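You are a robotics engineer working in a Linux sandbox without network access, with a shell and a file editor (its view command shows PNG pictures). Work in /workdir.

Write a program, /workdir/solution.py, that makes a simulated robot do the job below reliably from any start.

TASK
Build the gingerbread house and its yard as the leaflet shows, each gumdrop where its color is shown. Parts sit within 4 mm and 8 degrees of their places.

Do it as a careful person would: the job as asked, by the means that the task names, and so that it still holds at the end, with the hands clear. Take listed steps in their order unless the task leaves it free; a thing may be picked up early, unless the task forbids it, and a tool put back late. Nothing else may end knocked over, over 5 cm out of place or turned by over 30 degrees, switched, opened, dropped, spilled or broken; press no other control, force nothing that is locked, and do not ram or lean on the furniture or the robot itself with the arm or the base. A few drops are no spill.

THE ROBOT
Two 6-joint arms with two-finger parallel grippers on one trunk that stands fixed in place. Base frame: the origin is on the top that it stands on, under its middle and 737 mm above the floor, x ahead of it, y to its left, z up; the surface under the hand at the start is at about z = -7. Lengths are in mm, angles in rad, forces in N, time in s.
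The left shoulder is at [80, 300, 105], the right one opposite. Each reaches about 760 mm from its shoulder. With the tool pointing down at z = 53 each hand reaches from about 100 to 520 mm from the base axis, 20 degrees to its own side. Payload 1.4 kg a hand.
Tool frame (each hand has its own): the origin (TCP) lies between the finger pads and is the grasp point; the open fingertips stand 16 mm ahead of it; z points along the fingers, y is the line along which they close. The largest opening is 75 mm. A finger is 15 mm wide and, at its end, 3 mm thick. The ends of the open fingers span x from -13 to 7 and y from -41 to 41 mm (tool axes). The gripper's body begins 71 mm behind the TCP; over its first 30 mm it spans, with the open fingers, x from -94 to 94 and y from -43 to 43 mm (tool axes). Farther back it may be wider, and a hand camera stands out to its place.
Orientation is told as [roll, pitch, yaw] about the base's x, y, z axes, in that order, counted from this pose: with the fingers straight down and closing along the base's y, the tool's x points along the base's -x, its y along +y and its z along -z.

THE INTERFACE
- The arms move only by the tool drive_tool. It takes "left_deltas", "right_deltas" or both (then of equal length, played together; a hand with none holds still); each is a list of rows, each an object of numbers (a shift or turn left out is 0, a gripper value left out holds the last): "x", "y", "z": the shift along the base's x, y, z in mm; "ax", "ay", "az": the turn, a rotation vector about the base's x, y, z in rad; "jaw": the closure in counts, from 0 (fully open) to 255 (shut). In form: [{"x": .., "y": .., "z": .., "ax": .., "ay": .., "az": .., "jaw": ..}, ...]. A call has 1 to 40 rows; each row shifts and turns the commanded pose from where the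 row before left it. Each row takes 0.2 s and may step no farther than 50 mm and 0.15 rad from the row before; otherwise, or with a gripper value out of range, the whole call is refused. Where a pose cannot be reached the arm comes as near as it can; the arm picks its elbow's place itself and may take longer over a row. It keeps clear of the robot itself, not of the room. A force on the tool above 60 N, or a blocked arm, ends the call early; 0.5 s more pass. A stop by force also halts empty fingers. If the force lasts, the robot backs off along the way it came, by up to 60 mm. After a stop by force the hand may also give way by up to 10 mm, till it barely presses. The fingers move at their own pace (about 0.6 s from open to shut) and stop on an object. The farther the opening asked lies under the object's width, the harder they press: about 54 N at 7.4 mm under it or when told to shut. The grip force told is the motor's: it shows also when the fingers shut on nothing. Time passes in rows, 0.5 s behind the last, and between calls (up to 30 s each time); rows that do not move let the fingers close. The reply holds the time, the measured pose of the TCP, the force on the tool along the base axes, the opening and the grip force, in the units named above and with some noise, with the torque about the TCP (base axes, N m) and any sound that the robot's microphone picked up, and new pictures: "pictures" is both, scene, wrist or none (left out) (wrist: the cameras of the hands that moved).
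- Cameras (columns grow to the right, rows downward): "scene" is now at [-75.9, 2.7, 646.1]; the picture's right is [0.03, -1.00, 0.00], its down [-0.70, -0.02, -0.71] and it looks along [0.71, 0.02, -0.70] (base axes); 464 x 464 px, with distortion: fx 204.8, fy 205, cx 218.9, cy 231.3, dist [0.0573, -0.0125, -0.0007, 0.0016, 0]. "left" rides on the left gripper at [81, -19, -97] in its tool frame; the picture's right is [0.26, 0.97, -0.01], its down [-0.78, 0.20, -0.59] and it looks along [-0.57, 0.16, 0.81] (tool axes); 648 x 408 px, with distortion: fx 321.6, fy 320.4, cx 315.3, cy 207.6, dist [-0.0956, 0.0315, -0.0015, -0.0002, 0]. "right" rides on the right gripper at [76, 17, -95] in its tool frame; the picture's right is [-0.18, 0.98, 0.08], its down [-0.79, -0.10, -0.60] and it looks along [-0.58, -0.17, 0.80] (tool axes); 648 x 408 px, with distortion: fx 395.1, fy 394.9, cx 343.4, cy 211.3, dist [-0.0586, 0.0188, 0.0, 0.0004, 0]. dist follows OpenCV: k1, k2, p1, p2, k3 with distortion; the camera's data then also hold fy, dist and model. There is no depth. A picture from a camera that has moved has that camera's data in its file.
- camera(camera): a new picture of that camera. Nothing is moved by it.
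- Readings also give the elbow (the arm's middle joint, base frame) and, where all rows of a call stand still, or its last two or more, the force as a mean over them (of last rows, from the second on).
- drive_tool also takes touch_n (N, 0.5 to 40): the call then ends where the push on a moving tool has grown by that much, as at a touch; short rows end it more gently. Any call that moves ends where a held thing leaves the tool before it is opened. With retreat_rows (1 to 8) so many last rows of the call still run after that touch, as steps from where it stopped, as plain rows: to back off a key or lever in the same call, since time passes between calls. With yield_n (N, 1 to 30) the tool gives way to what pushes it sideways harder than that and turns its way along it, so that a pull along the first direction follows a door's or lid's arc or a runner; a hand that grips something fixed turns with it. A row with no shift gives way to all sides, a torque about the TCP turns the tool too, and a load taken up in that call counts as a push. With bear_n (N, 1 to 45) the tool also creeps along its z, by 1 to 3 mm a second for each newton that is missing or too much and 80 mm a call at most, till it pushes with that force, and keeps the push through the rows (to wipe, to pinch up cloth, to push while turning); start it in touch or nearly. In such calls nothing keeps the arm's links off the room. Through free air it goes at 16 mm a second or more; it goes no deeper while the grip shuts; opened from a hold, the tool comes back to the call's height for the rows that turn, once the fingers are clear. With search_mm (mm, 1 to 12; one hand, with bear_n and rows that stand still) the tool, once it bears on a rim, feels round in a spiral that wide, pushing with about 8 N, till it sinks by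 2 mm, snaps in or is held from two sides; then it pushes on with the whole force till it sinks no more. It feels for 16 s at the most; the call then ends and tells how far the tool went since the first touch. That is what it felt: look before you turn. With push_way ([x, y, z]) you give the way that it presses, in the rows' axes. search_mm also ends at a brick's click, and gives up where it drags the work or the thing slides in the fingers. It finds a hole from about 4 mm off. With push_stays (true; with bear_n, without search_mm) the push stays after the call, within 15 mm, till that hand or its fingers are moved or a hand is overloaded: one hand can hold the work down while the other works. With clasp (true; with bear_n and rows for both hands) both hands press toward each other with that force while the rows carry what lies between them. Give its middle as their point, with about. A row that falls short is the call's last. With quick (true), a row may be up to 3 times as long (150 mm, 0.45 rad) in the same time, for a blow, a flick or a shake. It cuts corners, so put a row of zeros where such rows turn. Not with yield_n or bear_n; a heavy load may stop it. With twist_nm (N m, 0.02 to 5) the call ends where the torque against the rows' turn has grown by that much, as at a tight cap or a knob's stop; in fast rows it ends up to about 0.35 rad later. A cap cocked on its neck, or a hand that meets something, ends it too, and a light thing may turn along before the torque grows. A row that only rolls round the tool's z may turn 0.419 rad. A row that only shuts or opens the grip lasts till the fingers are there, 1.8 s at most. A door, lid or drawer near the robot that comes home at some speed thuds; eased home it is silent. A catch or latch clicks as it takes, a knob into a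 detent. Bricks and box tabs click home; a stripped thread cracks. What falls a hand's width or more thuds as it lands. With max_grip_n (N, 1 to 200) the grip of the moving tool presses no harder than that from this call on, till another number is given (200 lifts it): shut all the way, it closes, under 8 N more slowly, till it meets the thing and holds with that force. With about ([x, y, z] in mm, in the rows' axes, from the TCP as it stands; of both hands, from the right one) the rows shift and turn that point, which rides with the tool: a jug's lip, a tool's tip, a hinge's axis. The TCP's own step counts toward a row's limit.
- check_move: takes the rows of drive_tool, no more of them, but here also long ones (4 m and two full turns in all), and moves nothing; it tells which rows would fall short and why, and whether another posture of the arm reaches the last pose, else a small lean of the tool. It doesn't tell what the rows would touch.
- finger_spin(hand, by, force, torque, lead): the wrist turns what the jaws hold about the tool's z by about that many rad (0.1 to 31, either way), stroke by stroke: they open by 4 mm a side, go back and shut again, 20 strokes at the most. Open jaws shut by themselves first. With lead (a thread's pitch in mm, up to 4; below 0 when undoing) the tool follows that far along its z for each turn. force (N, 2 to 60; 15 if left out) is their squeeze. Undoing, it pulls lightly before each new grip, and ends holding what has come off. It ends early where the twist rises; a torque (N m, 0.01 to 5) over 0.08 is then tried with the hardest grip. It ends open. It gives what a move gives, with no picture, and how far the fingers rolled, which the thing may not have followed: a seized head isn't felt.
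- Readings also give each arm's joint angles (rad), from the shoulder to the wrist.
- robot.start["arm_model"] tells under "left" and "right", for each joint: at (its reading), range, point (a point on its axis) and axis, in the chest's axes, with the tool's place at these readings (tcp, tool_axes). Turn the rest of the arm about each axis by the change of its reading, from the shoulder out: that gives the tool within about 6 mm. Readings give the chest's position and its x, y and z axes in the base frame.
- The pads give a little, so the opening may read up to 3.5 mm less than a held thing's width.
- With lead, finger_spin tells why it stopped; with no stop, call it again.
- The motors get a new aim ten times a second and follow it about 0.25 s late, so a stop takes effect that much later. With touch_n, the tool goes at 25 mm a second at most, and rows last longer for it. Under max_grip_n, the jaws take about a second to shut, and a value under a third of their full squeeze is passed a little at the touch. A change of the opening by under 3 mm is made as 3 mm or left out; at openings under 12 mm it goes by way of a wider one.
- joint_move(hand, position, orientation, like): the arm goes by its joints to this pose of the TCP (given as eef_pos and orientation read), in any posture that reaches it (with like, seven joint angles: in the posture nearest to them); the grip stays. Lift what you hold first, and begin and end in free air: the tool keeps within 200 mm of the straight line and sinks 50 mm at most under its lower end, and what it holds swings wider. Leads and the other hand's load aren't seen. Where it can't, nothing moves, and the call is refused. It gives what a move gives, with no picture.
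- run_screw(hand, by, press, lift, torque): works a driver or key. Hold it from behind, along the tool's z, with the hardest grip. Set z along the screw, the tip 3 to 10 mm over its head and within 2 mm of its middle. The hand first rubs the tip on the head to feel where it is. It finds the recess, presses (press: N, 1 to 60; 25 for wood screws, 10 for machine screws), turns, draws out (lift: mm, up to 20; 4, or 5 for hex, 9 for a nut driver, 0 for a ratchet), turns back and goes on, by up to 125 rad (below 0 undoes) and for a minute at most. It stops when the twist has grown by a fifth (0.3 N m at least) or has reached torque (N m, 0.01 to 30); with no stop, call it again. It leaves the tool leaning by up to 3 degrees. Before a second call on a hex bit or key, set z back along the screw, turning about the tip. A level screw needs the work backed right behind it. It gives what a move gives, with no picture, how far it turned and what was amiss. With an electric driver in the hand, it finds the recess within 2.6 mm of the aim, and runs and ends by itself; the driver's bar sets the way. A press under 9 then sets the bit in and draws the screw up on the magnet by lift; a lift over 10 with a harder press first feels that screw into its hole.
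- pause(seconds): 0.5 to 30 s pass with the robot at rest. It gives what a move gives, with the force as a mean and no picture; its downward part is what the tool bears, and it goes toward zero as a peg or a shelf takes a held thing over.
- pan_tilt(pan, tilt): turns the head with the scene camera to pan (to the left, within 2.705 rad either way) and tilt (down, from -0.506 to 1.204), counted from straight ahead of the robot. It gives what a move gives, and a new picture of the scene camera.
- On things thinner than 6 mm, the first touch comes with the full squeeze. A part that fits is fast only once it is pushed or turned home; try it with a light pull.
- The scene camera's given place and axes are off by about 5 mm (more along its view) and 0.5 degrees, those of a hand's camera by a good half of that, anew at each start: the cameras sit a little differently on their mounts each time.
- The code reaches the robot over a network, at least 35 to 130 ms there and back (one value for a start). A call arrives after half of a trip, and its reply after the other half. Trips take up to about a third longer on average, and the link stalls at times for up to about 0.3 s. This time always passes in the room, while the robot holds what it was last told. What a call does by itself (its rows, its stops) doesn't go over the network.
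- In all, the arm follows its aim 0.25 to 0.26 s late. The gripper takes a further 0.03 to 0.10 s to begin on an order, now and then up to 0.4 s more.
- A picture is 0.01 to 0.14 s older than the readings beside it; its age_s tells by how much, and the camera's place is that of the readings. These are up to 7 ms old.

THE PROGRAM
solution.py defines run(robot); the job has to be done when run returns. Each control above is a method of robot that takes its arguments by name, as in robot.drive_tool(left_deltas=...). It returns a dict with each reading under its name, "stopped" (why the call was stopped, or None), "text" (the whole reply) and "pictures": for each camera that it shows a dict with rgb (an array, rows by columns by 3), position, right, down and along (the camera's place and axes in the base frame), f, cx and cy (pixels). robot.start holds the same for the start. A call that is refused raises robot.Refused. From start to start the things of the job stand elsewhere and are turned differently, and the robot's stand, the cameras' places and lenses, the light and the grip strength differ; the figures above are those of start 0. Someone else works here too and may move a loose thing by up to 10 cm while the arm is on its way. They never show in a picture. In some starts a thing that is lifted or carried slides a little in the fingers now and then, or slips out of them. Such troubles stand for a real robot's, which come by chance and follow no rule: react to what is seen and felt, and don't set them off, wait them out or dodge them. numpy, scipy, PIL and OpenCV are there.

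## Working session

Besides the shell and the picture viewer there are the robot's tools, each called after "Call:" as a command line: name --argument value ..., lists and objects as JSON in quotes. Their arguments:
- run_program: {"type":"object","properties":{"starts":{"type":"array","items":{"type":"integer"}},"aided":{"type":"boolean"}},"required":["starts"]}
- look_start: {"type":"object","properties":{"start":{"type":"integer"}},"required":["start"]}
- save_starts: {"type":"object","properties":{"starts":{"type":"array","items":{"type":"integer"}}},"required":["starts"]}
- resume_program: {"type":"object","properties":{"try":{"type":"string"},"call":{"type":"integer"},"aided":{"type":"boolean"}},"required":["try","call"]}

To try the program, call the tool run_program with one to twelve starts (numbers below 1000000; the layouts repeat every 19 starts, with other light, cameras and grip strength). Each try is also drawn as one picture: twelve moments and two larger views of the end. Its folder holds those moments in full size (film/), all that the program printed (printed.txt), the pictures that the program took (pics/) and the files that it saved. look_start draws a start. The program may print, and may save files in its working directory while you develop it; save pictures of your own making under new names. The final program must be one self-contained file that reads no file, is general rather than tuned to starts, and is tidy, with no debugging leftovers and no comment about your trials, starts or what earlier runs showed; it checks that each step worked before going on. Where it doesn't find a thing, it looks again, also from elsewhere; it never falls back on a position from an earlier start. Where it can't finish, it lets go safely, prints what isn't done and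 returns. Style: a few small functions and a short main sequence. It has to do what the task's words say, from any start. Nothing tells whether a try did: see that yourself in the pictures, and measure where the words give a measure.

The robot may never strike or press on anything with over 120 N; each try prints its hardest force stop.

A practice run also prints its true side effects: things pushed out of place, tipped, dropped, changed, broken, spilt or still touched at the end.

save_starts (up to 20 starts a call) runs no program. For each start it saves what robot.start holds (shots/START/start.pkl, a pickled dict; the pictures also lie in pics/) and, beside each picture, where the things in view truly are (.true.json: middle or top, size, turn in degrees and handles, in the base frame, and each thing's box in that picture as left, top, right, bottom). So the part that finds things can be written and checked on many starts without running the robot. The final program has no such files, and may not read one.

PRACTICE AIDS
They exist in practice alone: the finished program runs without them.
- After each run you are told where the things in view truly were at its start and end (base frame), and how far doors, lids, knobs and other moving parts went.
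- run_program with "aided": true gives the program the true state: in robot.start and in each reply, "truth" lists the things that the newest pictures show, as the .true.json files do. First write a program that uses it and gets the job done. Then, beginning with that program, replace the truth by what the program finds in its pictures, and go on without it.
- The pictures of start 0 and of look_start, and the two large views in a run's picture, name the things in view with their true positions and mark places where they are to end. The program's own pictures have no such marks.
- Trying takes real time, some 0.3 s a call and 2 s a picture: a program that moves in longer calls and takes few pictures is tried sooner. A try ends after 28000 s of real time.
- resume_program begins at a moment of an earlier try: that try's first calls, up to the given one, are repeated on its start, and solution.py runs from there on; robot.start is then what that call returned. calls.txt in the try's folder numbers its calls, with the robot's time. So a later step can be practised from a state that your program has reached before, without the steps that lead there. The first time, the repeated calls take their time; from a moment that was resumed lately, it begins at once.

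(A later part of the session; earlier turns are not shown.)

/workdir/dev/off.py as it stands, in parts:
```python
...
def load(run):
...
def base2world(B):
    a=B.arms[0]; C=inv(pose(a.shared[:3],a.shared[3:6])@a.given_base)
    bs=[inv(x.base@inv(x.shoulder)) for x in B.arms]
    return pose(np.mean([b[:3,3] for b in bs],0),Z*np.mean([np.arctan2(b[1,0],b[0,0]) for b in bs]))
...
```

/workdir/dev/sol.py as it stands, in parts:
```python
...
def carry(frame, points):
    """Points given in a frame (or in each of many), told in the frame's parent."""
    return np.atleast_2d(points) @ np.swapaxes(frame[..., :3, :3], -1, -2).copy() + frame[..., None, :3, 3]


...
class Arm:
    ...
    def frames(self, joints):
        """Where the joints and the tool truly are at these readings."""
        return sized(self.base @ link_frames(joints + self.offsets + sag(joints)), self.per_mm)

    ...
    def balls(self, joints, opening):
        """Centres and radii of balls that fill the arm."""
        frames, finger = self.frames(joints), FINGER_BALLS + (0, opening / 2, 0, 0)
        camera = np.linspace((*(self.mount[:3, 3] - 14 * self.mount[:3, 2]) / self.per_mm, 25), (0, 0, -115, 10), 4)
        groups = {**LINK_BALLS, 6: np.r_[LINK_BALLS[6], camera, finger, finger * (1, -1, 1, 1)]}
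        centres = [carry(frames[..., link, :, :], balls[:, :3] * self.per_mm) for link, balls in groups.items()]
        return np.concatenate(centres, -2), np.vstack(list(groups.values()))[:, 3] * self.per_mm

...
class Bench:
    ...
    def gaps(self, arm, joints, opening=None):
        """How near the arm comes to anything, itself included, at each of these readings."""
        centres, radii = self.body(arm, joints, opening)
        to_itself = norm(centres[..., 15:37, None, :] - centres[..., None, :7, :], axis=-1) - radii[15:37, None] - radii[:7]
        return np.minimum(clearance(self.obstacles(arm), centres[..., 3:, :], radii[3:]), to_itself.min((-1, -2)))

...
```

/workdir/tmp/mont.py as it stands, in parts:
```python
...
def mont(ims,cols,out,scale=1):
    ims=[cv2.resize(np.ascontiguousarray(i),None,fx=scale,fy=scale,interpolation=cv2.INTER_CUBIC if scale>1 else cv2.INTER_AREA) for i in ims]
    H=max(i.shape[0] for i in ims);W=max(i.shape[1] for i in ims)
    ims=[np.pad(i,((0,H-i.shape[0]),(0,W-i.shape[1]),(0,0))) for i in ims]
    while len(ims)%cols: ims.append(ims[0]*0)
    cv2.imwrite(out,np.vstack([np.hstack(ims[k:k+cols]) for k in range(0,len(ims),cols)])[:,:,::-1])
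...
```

Call:
run_program --starts '[45,48,49,50,51,52,53,54,56]' --aided true

```text
start 45: the program ran to its end; ended at 377 s after 153 calls; force stops 0; side effects: none; picture: runs/016_start45/film.png
truly, at the start (base frame, mm): gingerbread gable middle [388.0, 158.0, 63.0], turned 85.0 degrees; gingerbread wall middle [285.0, 166.0, 41.0], turned 81.0 degrees; gingerbread fence middle [390.0, 306.0, 25.0], turned 100.0 degrees; gingerbread tree middle [262.0, 339.0, 44.0], turned 87.0 degrees; gingerbread roof middle [254.0, -271.0, 27.0], turned 89.0 degrees; gingerbread gable middle [491.0, 160.0, 63.0], turned 95.0 degrees; gingerbread wall middle [320.0, 169.0, 41.0], turned 90.0 degrees; gingerbread fence middle [459.0, 310.0, 25.0], turned 73.0 degrees; gingerbread tree middle [344.0, 309.0, 44.0], turned 87.0 degrees; gingerbread roof middle [344.0, -294.0, 27.0], turned 91.0 degrees; chocolate ridge middle [431.0, -284.0, 22.0], turned 82.0 degrees; wafer chimney middle [188.0, -329.0, 30.0], turned 130.0 degrees; red gumdrop middle [480.0, -445.0, 18.0], turned -43.0 degrees; yellow gumdrop middle [402.0, -467.0, 18.0], turned -4.0 degrees; purple gumdrop middle [361.0, -379.0, 18.0], turned 143.0 degrees; marzipan pumpkin middle [294.0, -407.0, 22.0], turned 162.0 degrees
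truly, at the end (base frame, mm): gingerbread gable middle [388.0, 158.0, 63.0], turned 85.0 degrees; gingerbread wall middle [285.0, 166.0, 41.0], turned 81.0 degrees; gingerbread fence middle [390.0, 306.0, 25.0], turned 100.0 degrees; gingerbread tree middle [262.0, 339.0, 44.0], turned 87.0 degrees; gingerbread roof middle [254.0, -271.0, 27.0], turned 89.0 degrees; gingerbread gable middle [491.0, 160.0, 63.0], turned 95.0 degrees; gingerbread wall middle [320.0, 169.0, 41.0], turned 90.0 degrees; gingerbread fence middle [459.0, 310.0, 25.0], turned 73.0 degrees; gingerbread tree middle [344.0, 309.0, 44.0], turned 87.0 degrees; gingerbread roof middle [344.0, -294.0, 27.0], turned 91.0 degrees; chocolate ridge middle [431.0, -284.0, 22.0], turned 82.0 degrees; wafer chimney middle [188.0, -329.0, 30.0], turned 130.0 degrees; red gumdrop middle [480.0, -445.0, 18.0], turned -43.0 degrees; yellow gumdrop middle [402.0, -467.0, 18.0], turned -4.0 degrees; purple gumdrop middle [361.0, -379.0, 18.0], turned 143.0 degrees; marzipan pumpkin middle [294.0, -407.0, 22.0], turned 162.0 degrees
leaflet (3, 5, 4, 6) 46.18116 14.2685375
[9, 9] 0.8676053989809603
calls 154 pictures 67 cpu 12

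start 48: the program ran to its end; ended at 379 s after 149 calls; force stops 0; side effects: none; picture: runs/016_start48/film.png
truly, at the start (base frame, mm): gingerbread gable middle [333.0, 244.0, 61.0], turned 90.0 degrees; gingerbread wall middle [217.0, 252.0, 39.0], turned 92.0 degrees; gingerbread fence middle [335.0, 387.0, 22.0], turned 90.0 degrees; gingerbread roof middle [234.0, -200.0, 24.0], turned 96.0 degrees; gingerbread gable middle [423.0, 258.0, 61.0], turned 92.0 degrees; gingerbread wall middle [286.0, 254.0, 39.0], turned 92.0 degrees; gingerbread fence middle [402.0, 397.0, 22.0], turned 105.0 degrees; gingerbread tree middle [301.0, 377.0, 42.0], turned 95.0 degrees; gingerbread roof middle [329.0, -212.0, 24.0], turned 99.0 degrees; chocolate ridge middle [415.0, -205.0, 19.0], turned -95.0 degrees; wafer chimney middle [342.0, -396.0, 27.0], turned -5.0 degrees; red gumdrop middle [233.0, -366.0, 16.0], turned -127.0 degrees; yellow gumdrop middle [145.0, -199.0, 2.0], turned -83.0 degrees; purple gumdrop middle [460.0, -324.0, 16.0], turned -60.0 degrees; marzipan pumpkin middle [444.0, -356.0, 19.0], turned 158.0 degrees; pastry work board middle [322.0, 19.0, 7.0], turned -88.0 degrees
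truly, at the end (base frame, mm): gingerbread gable middle [333.0, 244.0, 61.0], turned 90.0 degrees; gingerbread wall middle [217.0, 252.0, 39.0], turned 92.0 degrees; gingerbread fence middle [335.0, 387.0, 22.0], turned 90.0 degrees; gingerbread tree middle [199.0, 380.0, 42.0], turned 93.0 degrees; gingerbread roof middle [234.0, -200.0, 24.0], turned 96.0 degrees; gingerbread gable middle [423.0, 258.0, 61.0], turned 92.0 degrees; gingerbread wall middle [286.0, 254.0, 39.0], turned 92.0 degrees; gingerbread fence middle [402.0, 397.0, 22.0], turned 105.0 degrees; gingerbread tree middle [301.0, 377.0, 42.0], turned 95.0 degrees; gingerbread roof middle [329.0, -212.0, 24.0], turned 99.0 degrees; chocolate ridge middle [415.0, -205.0, 19.0], turned -95.0 degrees; wafer chimney middle [342.0, -396.0, 27.0], turned -5.0 degrees; red gumdrop middle [233.0, -366.0, 16.0], turned -127.0 degrees; green gumdrop middle [189.0, -376.0, 16.0], turned 99.0 degrees; yellow gumdrop middle [145.0, -199.0, 2.0], turned -83.0 degrees; purple gumdrop middle [460.0, -324.0, 16.0], turned -60.0 degrees
  STOP 72 left None ["left hand out of reach, approached as far as the arm can: row 25 (row 25: the arm would meet the robot's body; short by 6.0 mm and 0.017 rad)"]
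leaflet (3, 5, 4, 6) 35.838005 11.348151
[8, 9] 0.5724053629202066
calls 150 pictures 66 cpu 12

start 49: the program ran to its end; ended at 418 s after 158 calls; force stops 0; side effects: none; picture: runs/016_start49/film.png
truly, at the start (base frame, mm): gingerbread gable middle [424.0, 262.0, 55.0], turned 79.0 degrees; gingerbread wall middle [276.0, 281.0, 33.0], turned 86.0 degrees; gingerbread fence middle [419.0, 405.0, 17.0], turned 84.0 degrees; gingerbread tree middle [266.0, 402.0, 36.0], turned -105.0 degrees; gingerbread roof middle [243.0, -171.0, 19.0], turned -95.0 degrees; gingerbread gable middle [488.0, 248.0, 55.0], turned 85.0 degrees; gingerbread wall middle [355.0, 266.0, 33.0], turned 86.0 degrees; gingerbread fence middle [498.0, 374.0, 17.0], turned 71.0 degrees; gingerbread tree middle [332.0, 396.0, 36.0], turned 101.0 degrees; gingerbread roof middle [334.0, -169.0, 19.0], turned -82.0 degrees; chocolate ridge middle [415.0, -174.0, 15.0], turned 124.0 degrees; wafer chimney middle [500.0, -99.0, 22.0], turned -4.0 degrees; red gumdrop middle [180.0, -17.0, -1.0], turned -77.0 degrees; green gumdrop middle [499.0, -61.0, 11.0], turned 163.0 degrees; yellow gumdrop middle [460.0, -306.0, 11.0], turned 4.0 degrees; purple gumdrop middle [358.0, -288.0, 11.0], turned 128.0 degrees
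truly, at the end (base frame, mm): gingerbread gable middle [424.0, 262.0, 55.0], turned 79.0 degrees; gingerbread wall middle [276.0, 281.0, 33.0], turned 86.0 degrees; gingerbread fence middle [419.0, 405.0, 17.0], turned 84.0 degrees; gingerbread tree middle [266.0, 402.0, 36.0], turned -105.0 degrees; gingerbread roof middle [243.0, -171.0, 19.0], turned -95.0 degrees; gingerbread gable middle [488.0, 248.0, 55.0], turned 85.0 degrees; gingerbread wall middle [355.0, 266.0, 33.0], turned 86.0 degrees; gingerbread fence middle [498.0, 374.0, 17.0], turned 71.0 degrees; gingerbread tree middle [332.0, 396.0, 36.0], turned 101.0 degrees; gingerbread roof middle [334.0, -169.0, 19.0], turned -82.0 degrees; chocolate ridge middle [415.0, -174.0, 15.0], turned 124.0 degrees; wafer chimney middle [500.0, -99.0, 22.0], turned -4.0 degrees; red gumdrop middle [180.0, -17.0, -1.0], turned -77.0 degrees; purple gumdrop middle [358.0, -288.0, 11.0], turned 128.0 degrees; marzipan pumpkin middle [384.0, -347.0, 15.0], turned -139.0 degrees; pastry work board middle [355.0, 46.0, 2.0], turned -94.0 degrees
leaflet (3, 5, 4, 6) 41.770454 18.918661
leaflet (3, 5, 4, 6) 46.490906 19.62973
[9, 9] 0.7757240028752681
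calls 159 pictures 68 cpu 11

start 50: the program ran to its end; ended at 421 s after 153 calls; force stops 0; side effects: none; picture: runs/016_start50/film.png
truly, at the start (base frame, mm): gingerbread gable middle [351.0, 242.0, 63.0], turned 86.0 degrees; gingerbread wall middle [218.0, 250.0, 41.0], turned 86.0 degrees; gingerbread fence middle [337.0, 382.0, 25.0], turned 73.0 degrees; gingerbread roof middle [184.0, -206.0, 27.0], turned 68.0 degrees; gingerbread gable middle [406.0, 249.0, 63.0], turned 86.0 degrees; gingerbread wall middle [309.0, 242.0, 41.0], turned 87.0 degrees; gingerbread fence middle [446.0, 371.0, 25.0], turned 95.0 degrees; gingerbread tree middle [293.0, 379.0, 44.0], turned 86.0 degrees; gingerbread roof middle [279.0, -220.0, 27.0], turned 85.0 degrees; chocolate ridge middle [367.0, -229.0, 23.0], turned -95.0 degrees; wafer chimney middle [400.0, -290.0, 30.0], turned 92.0 degrees; red gumdrop middle [286.0, -373.0, 19.0], turned -72.0 degrees; green gumdrop middle [448.0, -311.0, 7.0], turned -26.0 degrees; purple gumdrop middle [404.0, -152.0, 19.0], turned 6.0 degrees; pastry work board middle [298.0, 16.0, 10.0], turned -94.0 degrees; iced cake board middle [265.0, 18.0, 17.0], turned -94.0 degrees
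truly, at the end (base frame, mm): gingerbread gable middle [351.0, 242.0, 63.0], turned 86.0 degrees; gingerbread wall middle [218.0, 250.0, 41.0], turned 86.0 degrees; gingerbread fence middle [337.0, 382.0, 25.0], turned 73.0 degrees; gingerbread tree middle [201.0, 391.0, 44.0], turned -85.0 degrees; gingerbread roof middle [184.0, -206.0, 27.0], turned 68.0 degrees; gingerbread gable middle [406.0, 249.0, 63.0], turned 86.0 degrees; gingerbread wall middle [309.0, 242.0, 41.0], turned 87.0 degrees; gingerbread fence middle [446.0, 371.0, 25.0], turned 95.0 degrees; gingerbread tree middle [293.0, 379.0, 44.0], turned 86.0 degrees; gingerbread roof middle [279.0, -220.0, 27.0], turned 85.0 degrees; chocolate ridge middle [367.0, -229.0, 23.0], turned -95.0 degrees; wafer chimney middle [400.0, -290.0, 30.0], turned 92.0 degrees; red gumdrop middle [286.0, -373.0, 19.0], turned -72.0 degrees; yellow gumdrop middle [251.0, -393.0, 19.0], turned -96.0 degrees; purple gumdrop middle [404.0, -152.0, 19.0], turned 6.0 degrees; gingerbread house leaflet middle [569.0, -1.0, 130.0], turned -94.0 degrees
leaflet (3, 5, 4, 6) 43.65021 14.454601
[9, 9] 0.6080417190072854
calls 154 pictures 67 cpu 13

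start 51: the program ran to its end; ended at 412 s after 151 calls; force stops 0; side effects: none; picture: runs/016_start51/film.png
truly, at the start (base frame, mm): gingerbread gable middle [352.0, 226.0, 61.0], turned 87.0 degrees; gingerbread wall middle [241.0, 229.0, 40.0], turned 101.0 degrees; gingerbread fence middle [358.0, 357.0, 24.0], turned 87.0 degrees; gingerbread tree middle [247.0, 365.0, 43.0], turned 92.0 degrees; gingerbread roof middle [211.0, -210.0, 27.0], turned 97.0 degrees; gingerbread gable middle [397.0, 212.0, 61.0], turned 105.0 degrees; gingerbread wall middle [302.0, 226.0, 40.0], turned 83.0 degrees; gingerbread fence middle [445.0, 347.0, 24.0], turned 103.0 degrees; gingerbread tree middle [293.0, 360.0, 43.0], turned 92.0 degrees; gingerbread roof middle [291.0, -228.0, 27.0], turned 96.0 degrees; chocolate ridge middle [369.0, -219.0, 22.0], turned -93.0 degrees; red gumdrop middle [401.0, -300.0, 18.0], turned 47.0 degrees; green gumdrop middle [359.0, -306.0, 18.0], turned -16.0 degrees; yellow gumdrop middle [354.0, -360.0, 18.0], turned 67.0 degrees; purple gumdrop middle [157.0, -228.0, 18.0], turned -77.0 degrees; gingerbread house leaflet middle [580.0, 31.0, 124.0], turned -95.0 degrees
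truly, at the end (base frame, mm): gingerbread gable middle [352.0, 226.0, 61.0], turned 87.0 degrees; gingerbread wall middle [241.0, 229.0, 40.0], turned 101.0 degrees; gingerbread fence middle [358.0, 357.0, 24.0], turned 87.0 degrees; gingerbread tree middle [247.0, 365.0, 43.0], turned 92.0 degrees; gingerbread roof middle [211.0, -210.0, 27.0], turned 97.0 degrees; gingerbread gable middle [397.0, 212.0, 61.0], turned 105.0 degrees; gingerbread wall middle [302.0, 226.0, 40.0], turned 83.0 degrees; gingerbread fence middle [445.0, 347.0, 24.0], turned 103.0 degrees; gingerbread tree middle [293.0, 360.0, 43.0], turned 92.0 degrees; gingerbread roof middle [291.0, -228.0, 27.0], turned 96.0 degrees; chocolate ridge middle [369.0, -219.0, 22.0], turned -93.0 degrees; wafer chimney middle [263.0, -437.0, 18.0], turned 96.0 degrees; red gumdrop middle [401.0, -300.0, 18.0], turned 47.0 degrees; green gumdrop middle [359.0, -306.0, 18.0], turned -16.0 degrees; yellow gumdrop middle [354.0, -360.0, 18.0], turned 67.0 degrees; purple gumdrop middle [157.0, -228.0, 18.0], turned -77.0 degrees
leaflet (3, 5, 4, 6) 52.79406 24.211063
[8, 7] 0.9248075404425905
calls 152 pictures 64 cpu 11

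start 52: the program ran to its end; ended at 410 s after 155 calls; force stops 0; side effects: none; picture: runs/016_start52/film.png
truly, at the start (base frame, mm): gingerbread gable middle [385.0, 214.0, 58.0], turned 83.0 degrees; gingerbread wall middle [280.0, 217.0, 36.0], turned 85.0 degrees; gingerbread fence middle [390.0, 345.0, 20.0], turned 66.0 degrees; gingerbread tree middle [299.0, 342.0, 39.0], turned -103.0 degrees; gingerbread roof middle [217.0, -257.0, 22.0], turned 96.0 degrees; gingerbread gable middle [468.0, 196.0, 58.0], turned 84.0 degrees; gingerbread wall middle [317.0, 204.0, 36.0], turned 88.0 degrees; gingerbread fence middle [502.0, 318.0, 20.0], turned 98.0 degrees; gingerbread tree middle [330.0, 337.0, 39.0], turned 97.0 degrees; gingerbread roof middle [307.0, -238.0, 22.0], turned 102.0 degrees; chocolate ridge middle [395.0, -258.0, 17.0], turned -96.0 degrees; green gumdrop middle [442.0, -123.0, 13.0], turned -112.0 degrees; yellow gumdrop middle [425.0, -417.0, 13.0], turned 21.0 degrees; purple gumdrop middle [372.0, -466.0, 2.0], turned 24.0 degrees; marzipan pumpkin middle [436.0, -158.0, 17.0], turned 11.0 degrees; pastry work board middle [340.0, -24.0, 5.0], turned -96.0 degrees
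truly, at the end (base frame, mm): gingerbread gable middle [385.0, 214.0, 58.0], turned 83.0 degrees; gingerbread wall middle [280.0, 217.0, 36.0], turned 85.0 degrees; gingerbread fence middle [390.0, 345.0, 20.0], turned 66.0 degrees; gingerbread tree middle [299.0, 342.0, 39.0], turned -103.0 degrees; gingerbread roof middle [217.0, -257.0, 22.0], turned 96.0 degrees; gingerbread gable middle [468.0, 196.0, 58.0], turned 84.0 degrees; gingerbread wall middle [317.0, 204.0, 36.0], turned 88.0 degrees; gingerbread fence middle [502.0, 318.0, 20.0], turned 98.0 degrees; gingerbread tree middle [330.0, 337.0, 39.0], turned 97.0 degrees; gingerbread roof middle [307.0, -238.0, 22.0], turned 102.0 degrees; chocolate ridge middle [395.0, -258.0, 17.0], turned -96.0 degrees; wafer chimney middle [185.0, -395.0, 25.0], turned 53.0 degrees; red gumdrop middle [271.0, -438.0, 13.0], turned -134.0 degrees; green gumdrop middle [442.0, -123.0, 13.0], turned -112.0 degrees; yellow gumdrop middle [425.0, -417.0, 13.0], turned 21.0 degrees; purple gumdrop middle [372.0, -466.0, 2.0], turned 24.0 degrees
leaflet (3, 5, 4, 6) 37.234215 12.602655
[9, 9] 0.7880325278857087
calls 156 pictures 67 cpu 12

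start 53: the program ran to its end; ended at 433 s after 158 calls; force stops 0; side effects: none; picture: runs/016_start53/film.png
truly, at the start (base frame, mm): gingerbread gable middle [342.0, 237.0, 60.0], turned 92.0 degrees; gingerbread wall middle [226.0, 221.0, 38.0], turned 91.0 degrees; gingerbread fence middle [382.0, 339.0, 22.0], turned 84.0 degrees; gingerbread roof middle [248.0, -241.0, 24.0], turned 79.0 degrees; gingerbread gable middle [405.0, 231.0, 60.0], turned 86.0 degrees; gingerbread wall middle [293.0, 221.0, 38.0], turned 91.0 degrees; gingerbread fence middle [406.0, 359.0, 22.0], turned 84.0 degrees; gingerbread tree middle [307.0, 354.0, 41.0], turned 82.0 degrees; gingerbread roof middle [337.0, -231.0, 24.0], turned 90.0 degrees; chocolate ridge middle [414.0, -243.0, 19.0], turned 100.0 degrees; wafer chimney middle [459.0, -180.0, 27.0], turned -161.0 degrees; green gumdrop middle [176.0, -255.0, 15.0], turned -75.0 degrees; purple gumdrop middle [364.0, -453.0, 4.0], turned 156.0 degrees; marzipan pumpkin middle [435.0, -401.0, 19.0], turned 143.0 degrees; pastry work board middle [324.0, -11.0, 7.0], turned -89.0 degrees; iced cake board middle [290.0, -11.0, 14.0], turned -89.0 degrees
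truly, at the end (base frame, mm): gingerbread gable middle [342.0, 237.0, 60.0], turned 92.0 degrees; gingerbread wall middle [226.0, 221.0, 38.0], turned 91.0 degrees; gingerbread fence middle [382.0, 339.0, 22.0], turned 84.0 degrees; gingerbread tree middle [210.0, 371.0, 41.0], turned 93.0 degrees; gingerbread roof middle [248.0, -241.0, 24.0], turned 79.0 degrees; gingerbread gable middle [405.0, 231.0, 60.0], turned 86.0 degrees; gingerbread wall middle [293.0, 221.0, 38.0], turned 91.0 degrees; gingerbread fence middle [406.0, 359.0, 22.0], turned 84.0 degrees; gingerbread tree middle [307.0, 354.0, 41.0], turned 82.0 degrees; gingerbread roof middle [337.0, -231.0, 24.0], turned 90.0 degrees; chocolate ridge middle [414.0, -243.0, 19.0], turned 100.0 degrees; wafer chimney middle [459.0, -180.0, 27.0], turned -161.0 degrees; red gumdrop middle [260.0, -456.0, 2.0], turned 2.0 degrees; green gumdrop middle [176.0, -255.0, 15.0], turned -75.0 degrees; purple gumdrop middle [364.0, -453.0, 4.0], turned 156.0 degrees; marzipan pumpkin middle [435.0, -401.0, 19.0], turned 143.0 degrees
leaflet (3, 5, 4, 6) 43.704975 21.299448
leaflet (3, 5, 4, 6) 45.898495 22.11043
leaflet (3, 5, 4, 6) 31.2735 11.366682
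[8, 8] 0.6799808743145622
calls 159 pictures 67 cpu 12

start 54: the program ran to its end; ended at 419 s after 157 calls; force stops 0; side effects: none; picture: runs/016_start54/film.png
truly, at the start (base frame, mm): gingerbread gable middle [380.0, 245.0, 63.0], turned 96.0 degrees; gingerbread wall middle [246.0, 231.0, 41.0], turned 96.0 degrees; gingerbread fence middle [386.0, 370.0, 25.0], turned 91.0 degrees; gingerbread tree middle [250.0, 351.0, 44.0], turned 82.0 degrees; gingerbread roof middle [295.0, -214.0, 27.0], turned 101.0 degrees; gingerbread gable middle [429.0, 239.0, 63.0], turned 114.0 degrees; gingerbread wall middle [313.0, 238.0, 41.0], turned 96.0 degrees; gingerbread fence middle [415.0, 404.0, 25.0], turned 102.0 degrees; gingerbread tree middle [281.0, 363.0, 44.0], turned 87.0 degrees; gingerbread roof middle [390.0, -205.0, 27.0], turned 91.0 degrees; chocolate ridge middle [468.0, -207.0, 22.0], turned -84.0 degrees; wafer chimney middle [544.0, -308.0, 30.0], turned 170.0 degrees; red gumdrop middle [514.0, -107.0, 19.0], turned -128.0 degrees; green gumdrop middle [276.0, -351.0, 19.0], turned -88.0 degrees; purple gumdrop middle [396.0, -431.0, 7.0], turned -130.0 degrees; marzipan pumpkin middle [565.0, -212.0, 12.0], turned 166.0 degrees
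truly, at the end (base frame, mm): gingerbread gable middle [380.0, 245.0, 63.0], turned 96.0 degrees; gingerbread wall middle [246.0, 231.0, 41.0], turned 96.0 degrees; gingerbread fence middle [386.0, 370.0, 25.0], turned 91.0 degrees; gingerbread tree middle [250.0, 351.0, 44.0], turned 82.0 degrees; gingerbread roof middle [295.0, -214.0, 27.0], turned 101.0 degrees; gingerbread gable middle [429.0, 239.0, 63.0], turned 114.0 degrees; gingerbread wall middle [313.0, 238.0, 41.0], turned 96.0 degrees; gingerbread fence middle [415.0, 404.0, 25.0], turned 102.0 degrees; gingerbread tree middle [281.0, 363.0, 44.0], turned 87.0 degrees; gingerbread roof middle [390.0, -205.0, 27.0], turned 91.0 degrees; chocolate ridge middle [468.0, -207.0, 22.0], turned -84.0 degrees; wafer chimney middle [544.0, -308.0, 30.0], turned 170.0 degrees; green gumdrop middle [276.0, -351.0, 19.0], turned -88.0 degrees; yellow gumdrop middle [475.0, -395.0, 19.0], turned 144.0 degrees; purple gumdrop middle [396.0, -431.0, 7.0], turned -130.0 degrees; marzipan pumpkin middle [565.0, -212.0, 12.0], turned 166.0 degrees
leaflet (3, 5, 4, 6) 35.791103 13.76139
[9, 9] 1.1832995112722846
calls 158 pictures 67 cpu 12

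start 56: the program ran to its end; ended at 416 s after 156 calls; force stops 0; side effects: none; picture: runs/016_start56/film.png
truly, at the start (base frame, mm): gingerbread gable middle [399.0, 197.0, 55.0], turned 94.0 degrees; gingerbread wall middle [265.0, 187.0, 34.0], turned 94.0 degrees; gingerbread fence middle [371.0, 337.0, 17.0], turned 87.0 degrees; gingerbread tree middle [277.0, 325.0, 36.0], turned 87.0 degrees; gingerbread roof middle [299.0, -279.0, 20.0], turned 111.0 degrees; gingerbread gable middle [447.0, 200.0, 55.0], turned 91.0 degrees; gingerbread wall middle [346.0, 196.0, 34.0], turned 90.0 degrees; gingerbread fence middle [479.0, 331.0, 17.0], turned -99.0 degrees; gingerbread tree middle [323.0, 326.0, 36.0], turned 90.0 degrees; gingerbread roof middle [397.0, -267.0, 20.0], turned 88.0 degrees; chocolate ridge middle [468.0, -254.0, 15.0], turned 94.0 degrees; red gumdrop middle [512.0, -321.0, 11.0], turned 155.0 degrees; green gumdrop middle [500.0, -247.0, 11.0], turned 57.0 degrees; yellow gumdrop middle [263.0, -376.0, 11.0], turned -10.0 degrees; iced cake board middle [343.0, -38.0, 10.0], turned -86.0 degrees; pastry work board middle [376.0, -35.0, 2.0], turned -86.0 degrees
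truly, at the end (base frame, mm): gingerbread gable middle [399.0, 197.0, 55.0], turned 94.0 degrees; gingerbread wall middle [265.0, 187.0, 34.0], turned 94.0 degrees; gingerbread fence middle [371.0, 337.0, 17.0], turned 87.0 degrees; gingerbread tree middle [277.0, 325.0, 36.0], turned 87.0 degrees; gingerbread roof middle [299.0, -279.0, 20.0], turned 111.0 degrees; gingerbread gable middle [447.0, 200.0, 55.0], turned 91.0 degrees; gingerbread wall middle [346.0, 196.0, 34.0], turned 90.0 degrees; gingerbread fence middle [479.0, 331.0, 17.0], turned -99.0 degrees; gingerbread tree middle [323.0, 326.0, 36.0], turned 90.0 degrees; gingerbread roof middle [397.0, -267.0, 20.0], turned 88.0 degrees; chocolate ridge middle [468.0, -254.0, 15.0], turned 94.0 degrees; wafer chimney middle [522.0, -418.0, 23.0], turned -121.0 degrees; red gumdrop middle [512.0, -321.0, 11.0], turned 155.0 degrees; yellow gumdrop middle [263.0, -376.0, 11.0], turned -10.0 degrees; marzipan pumpkin middle [267.0, -451.0, 15.0], turned 177.0 degrees; gingerbread house leaflet middle [646.0, -17.0, 115.0], turned -86.0 degrees
  STOP 78 left stopped in row 6 (left hand): the arm was blocked; the commanded pose is now the measured one ['the left forearm leant on something, up to 23 N', 'stops so far: 1', 'stopped in row 6 (left hand): the arm was blocked; the commanded pose is now the measured one']
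leaflet (3, 5, 4, 6) 44.452118 15.578065
[9, 9] 0.826689818148416
calls 157 pictures 67 cpu 12
```

```bash
cd /workdir; cat > tmp/t4.py <<'E'
import sys,time; sys.path.insert(0,'dev'); sys.path.insert(0,'tmp')
from ref import *
ims=[]
for run,c in (('016_start48',72),('016_start56',78)):
    B,S,V=load(run); B.parts=[]
    for i,s in enumerate(S):
        if c-5<s['call']<c+4:
            v=V(i); a=v.arm; ce,r=a.balls(a.joints,0); C=base2world(B)
            print(run,s['call'],s['side'],s['joints'],s['ojoints'],B.gaps(a,a.joints).round(),'elbow',carry(C,a.frames(a.joints)[[2,3,6],:3,3]/a.per_mm).round().tolist())
            if c==78: ims.append(v.rgb)
mont(ims,2,'tmp/a.png',.7)
E
OMP_NUM_THREADS=1 python3 tmp/t4.py; sed -n 74,82p runs/016_start56/calls.txt | cut -c1-200; ls runs/016_start56/film
```

```text
016_start48 68 right [ 0.85  0.21 -0.13 -0.11  0.08  1.99] [ 0.14 -0.3  -0.05 -0.29  0.01  0.01] 25.0 elbow [[111.0, -239.0, 359.0], [274.0, -50.0, 398.0], [316.0, -61.0, 157.0]]
016_start48 70 right [-1.45 -0.31  0.37 -0.12  0.15  1.67] [ 0.14 -0.3  -0.05 -0.29  0.01  0.01] 25.0 elbow [[54.0, -239.0, 352.0], [84.0, -485.0, 396.0], [63.0, -501.0, 152.0]]
016_start48 74 left [ 1.83 -0.26  0.75 -0.11 -0.31 -1.96] [-0.15 -0.31 -0.04 -0.3  -0.01 -0.  ] 25.0 elbow [[61.0, 253.0, 358.0], [2.0, 489.0, 292.0], [31.0, 432.0, 55.0]]
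016_start56 74 right [ 0.43  0.08  0.21 -0.13 -0.26  1.62] [ 0.15 -0.3  -0.05 -0.3  -0.   -0.01] 25.0 elbow [[103.0, -283.0, 365.0], [334.0, -182.0, 351.0], [322.0, -278.0, 132.0]]
016_start56 77 left [ 0.91 -0.23  0.4  -0.09 -0.02 -1.2 ] [-0.14 -0.3  -0.04 -0.3  -0.01  0.  ] 25.0 elbow [[22.0, 273.0, 358.0], [176.0, 472.0, 377.0], [135.0, 469.0, 136.0]]
016_start56 80 left [-0.22  0.94 -1.11 -0.12 -0.04  1.8 ] [-0.14 -0.3  -0.04 -0.3  -0.01  0.  ] 25.0 elbow [[277.0, 253.0, 258.0], [503.0, 203.0, 360.0], [570.0, 133.0, 137.0]]
74 202.9 s camera
75 209.6 s drive_tool
76 213.0 s drive_tool
77 213.1 s camera
78 214.9 s drive_tool
79 220.7 s drive_tool
80 220.8 s camera
81 225.5 s drive_tool
82 230.2 s drive_tool
00_0s.png
01_21s.png
02_52s.png
03_86s.png
04_113s.png
05_137s.png
06_164s.png
07_203s.png
08_243s.png
09_306s.png
10_373s.png
11_416s.png
```

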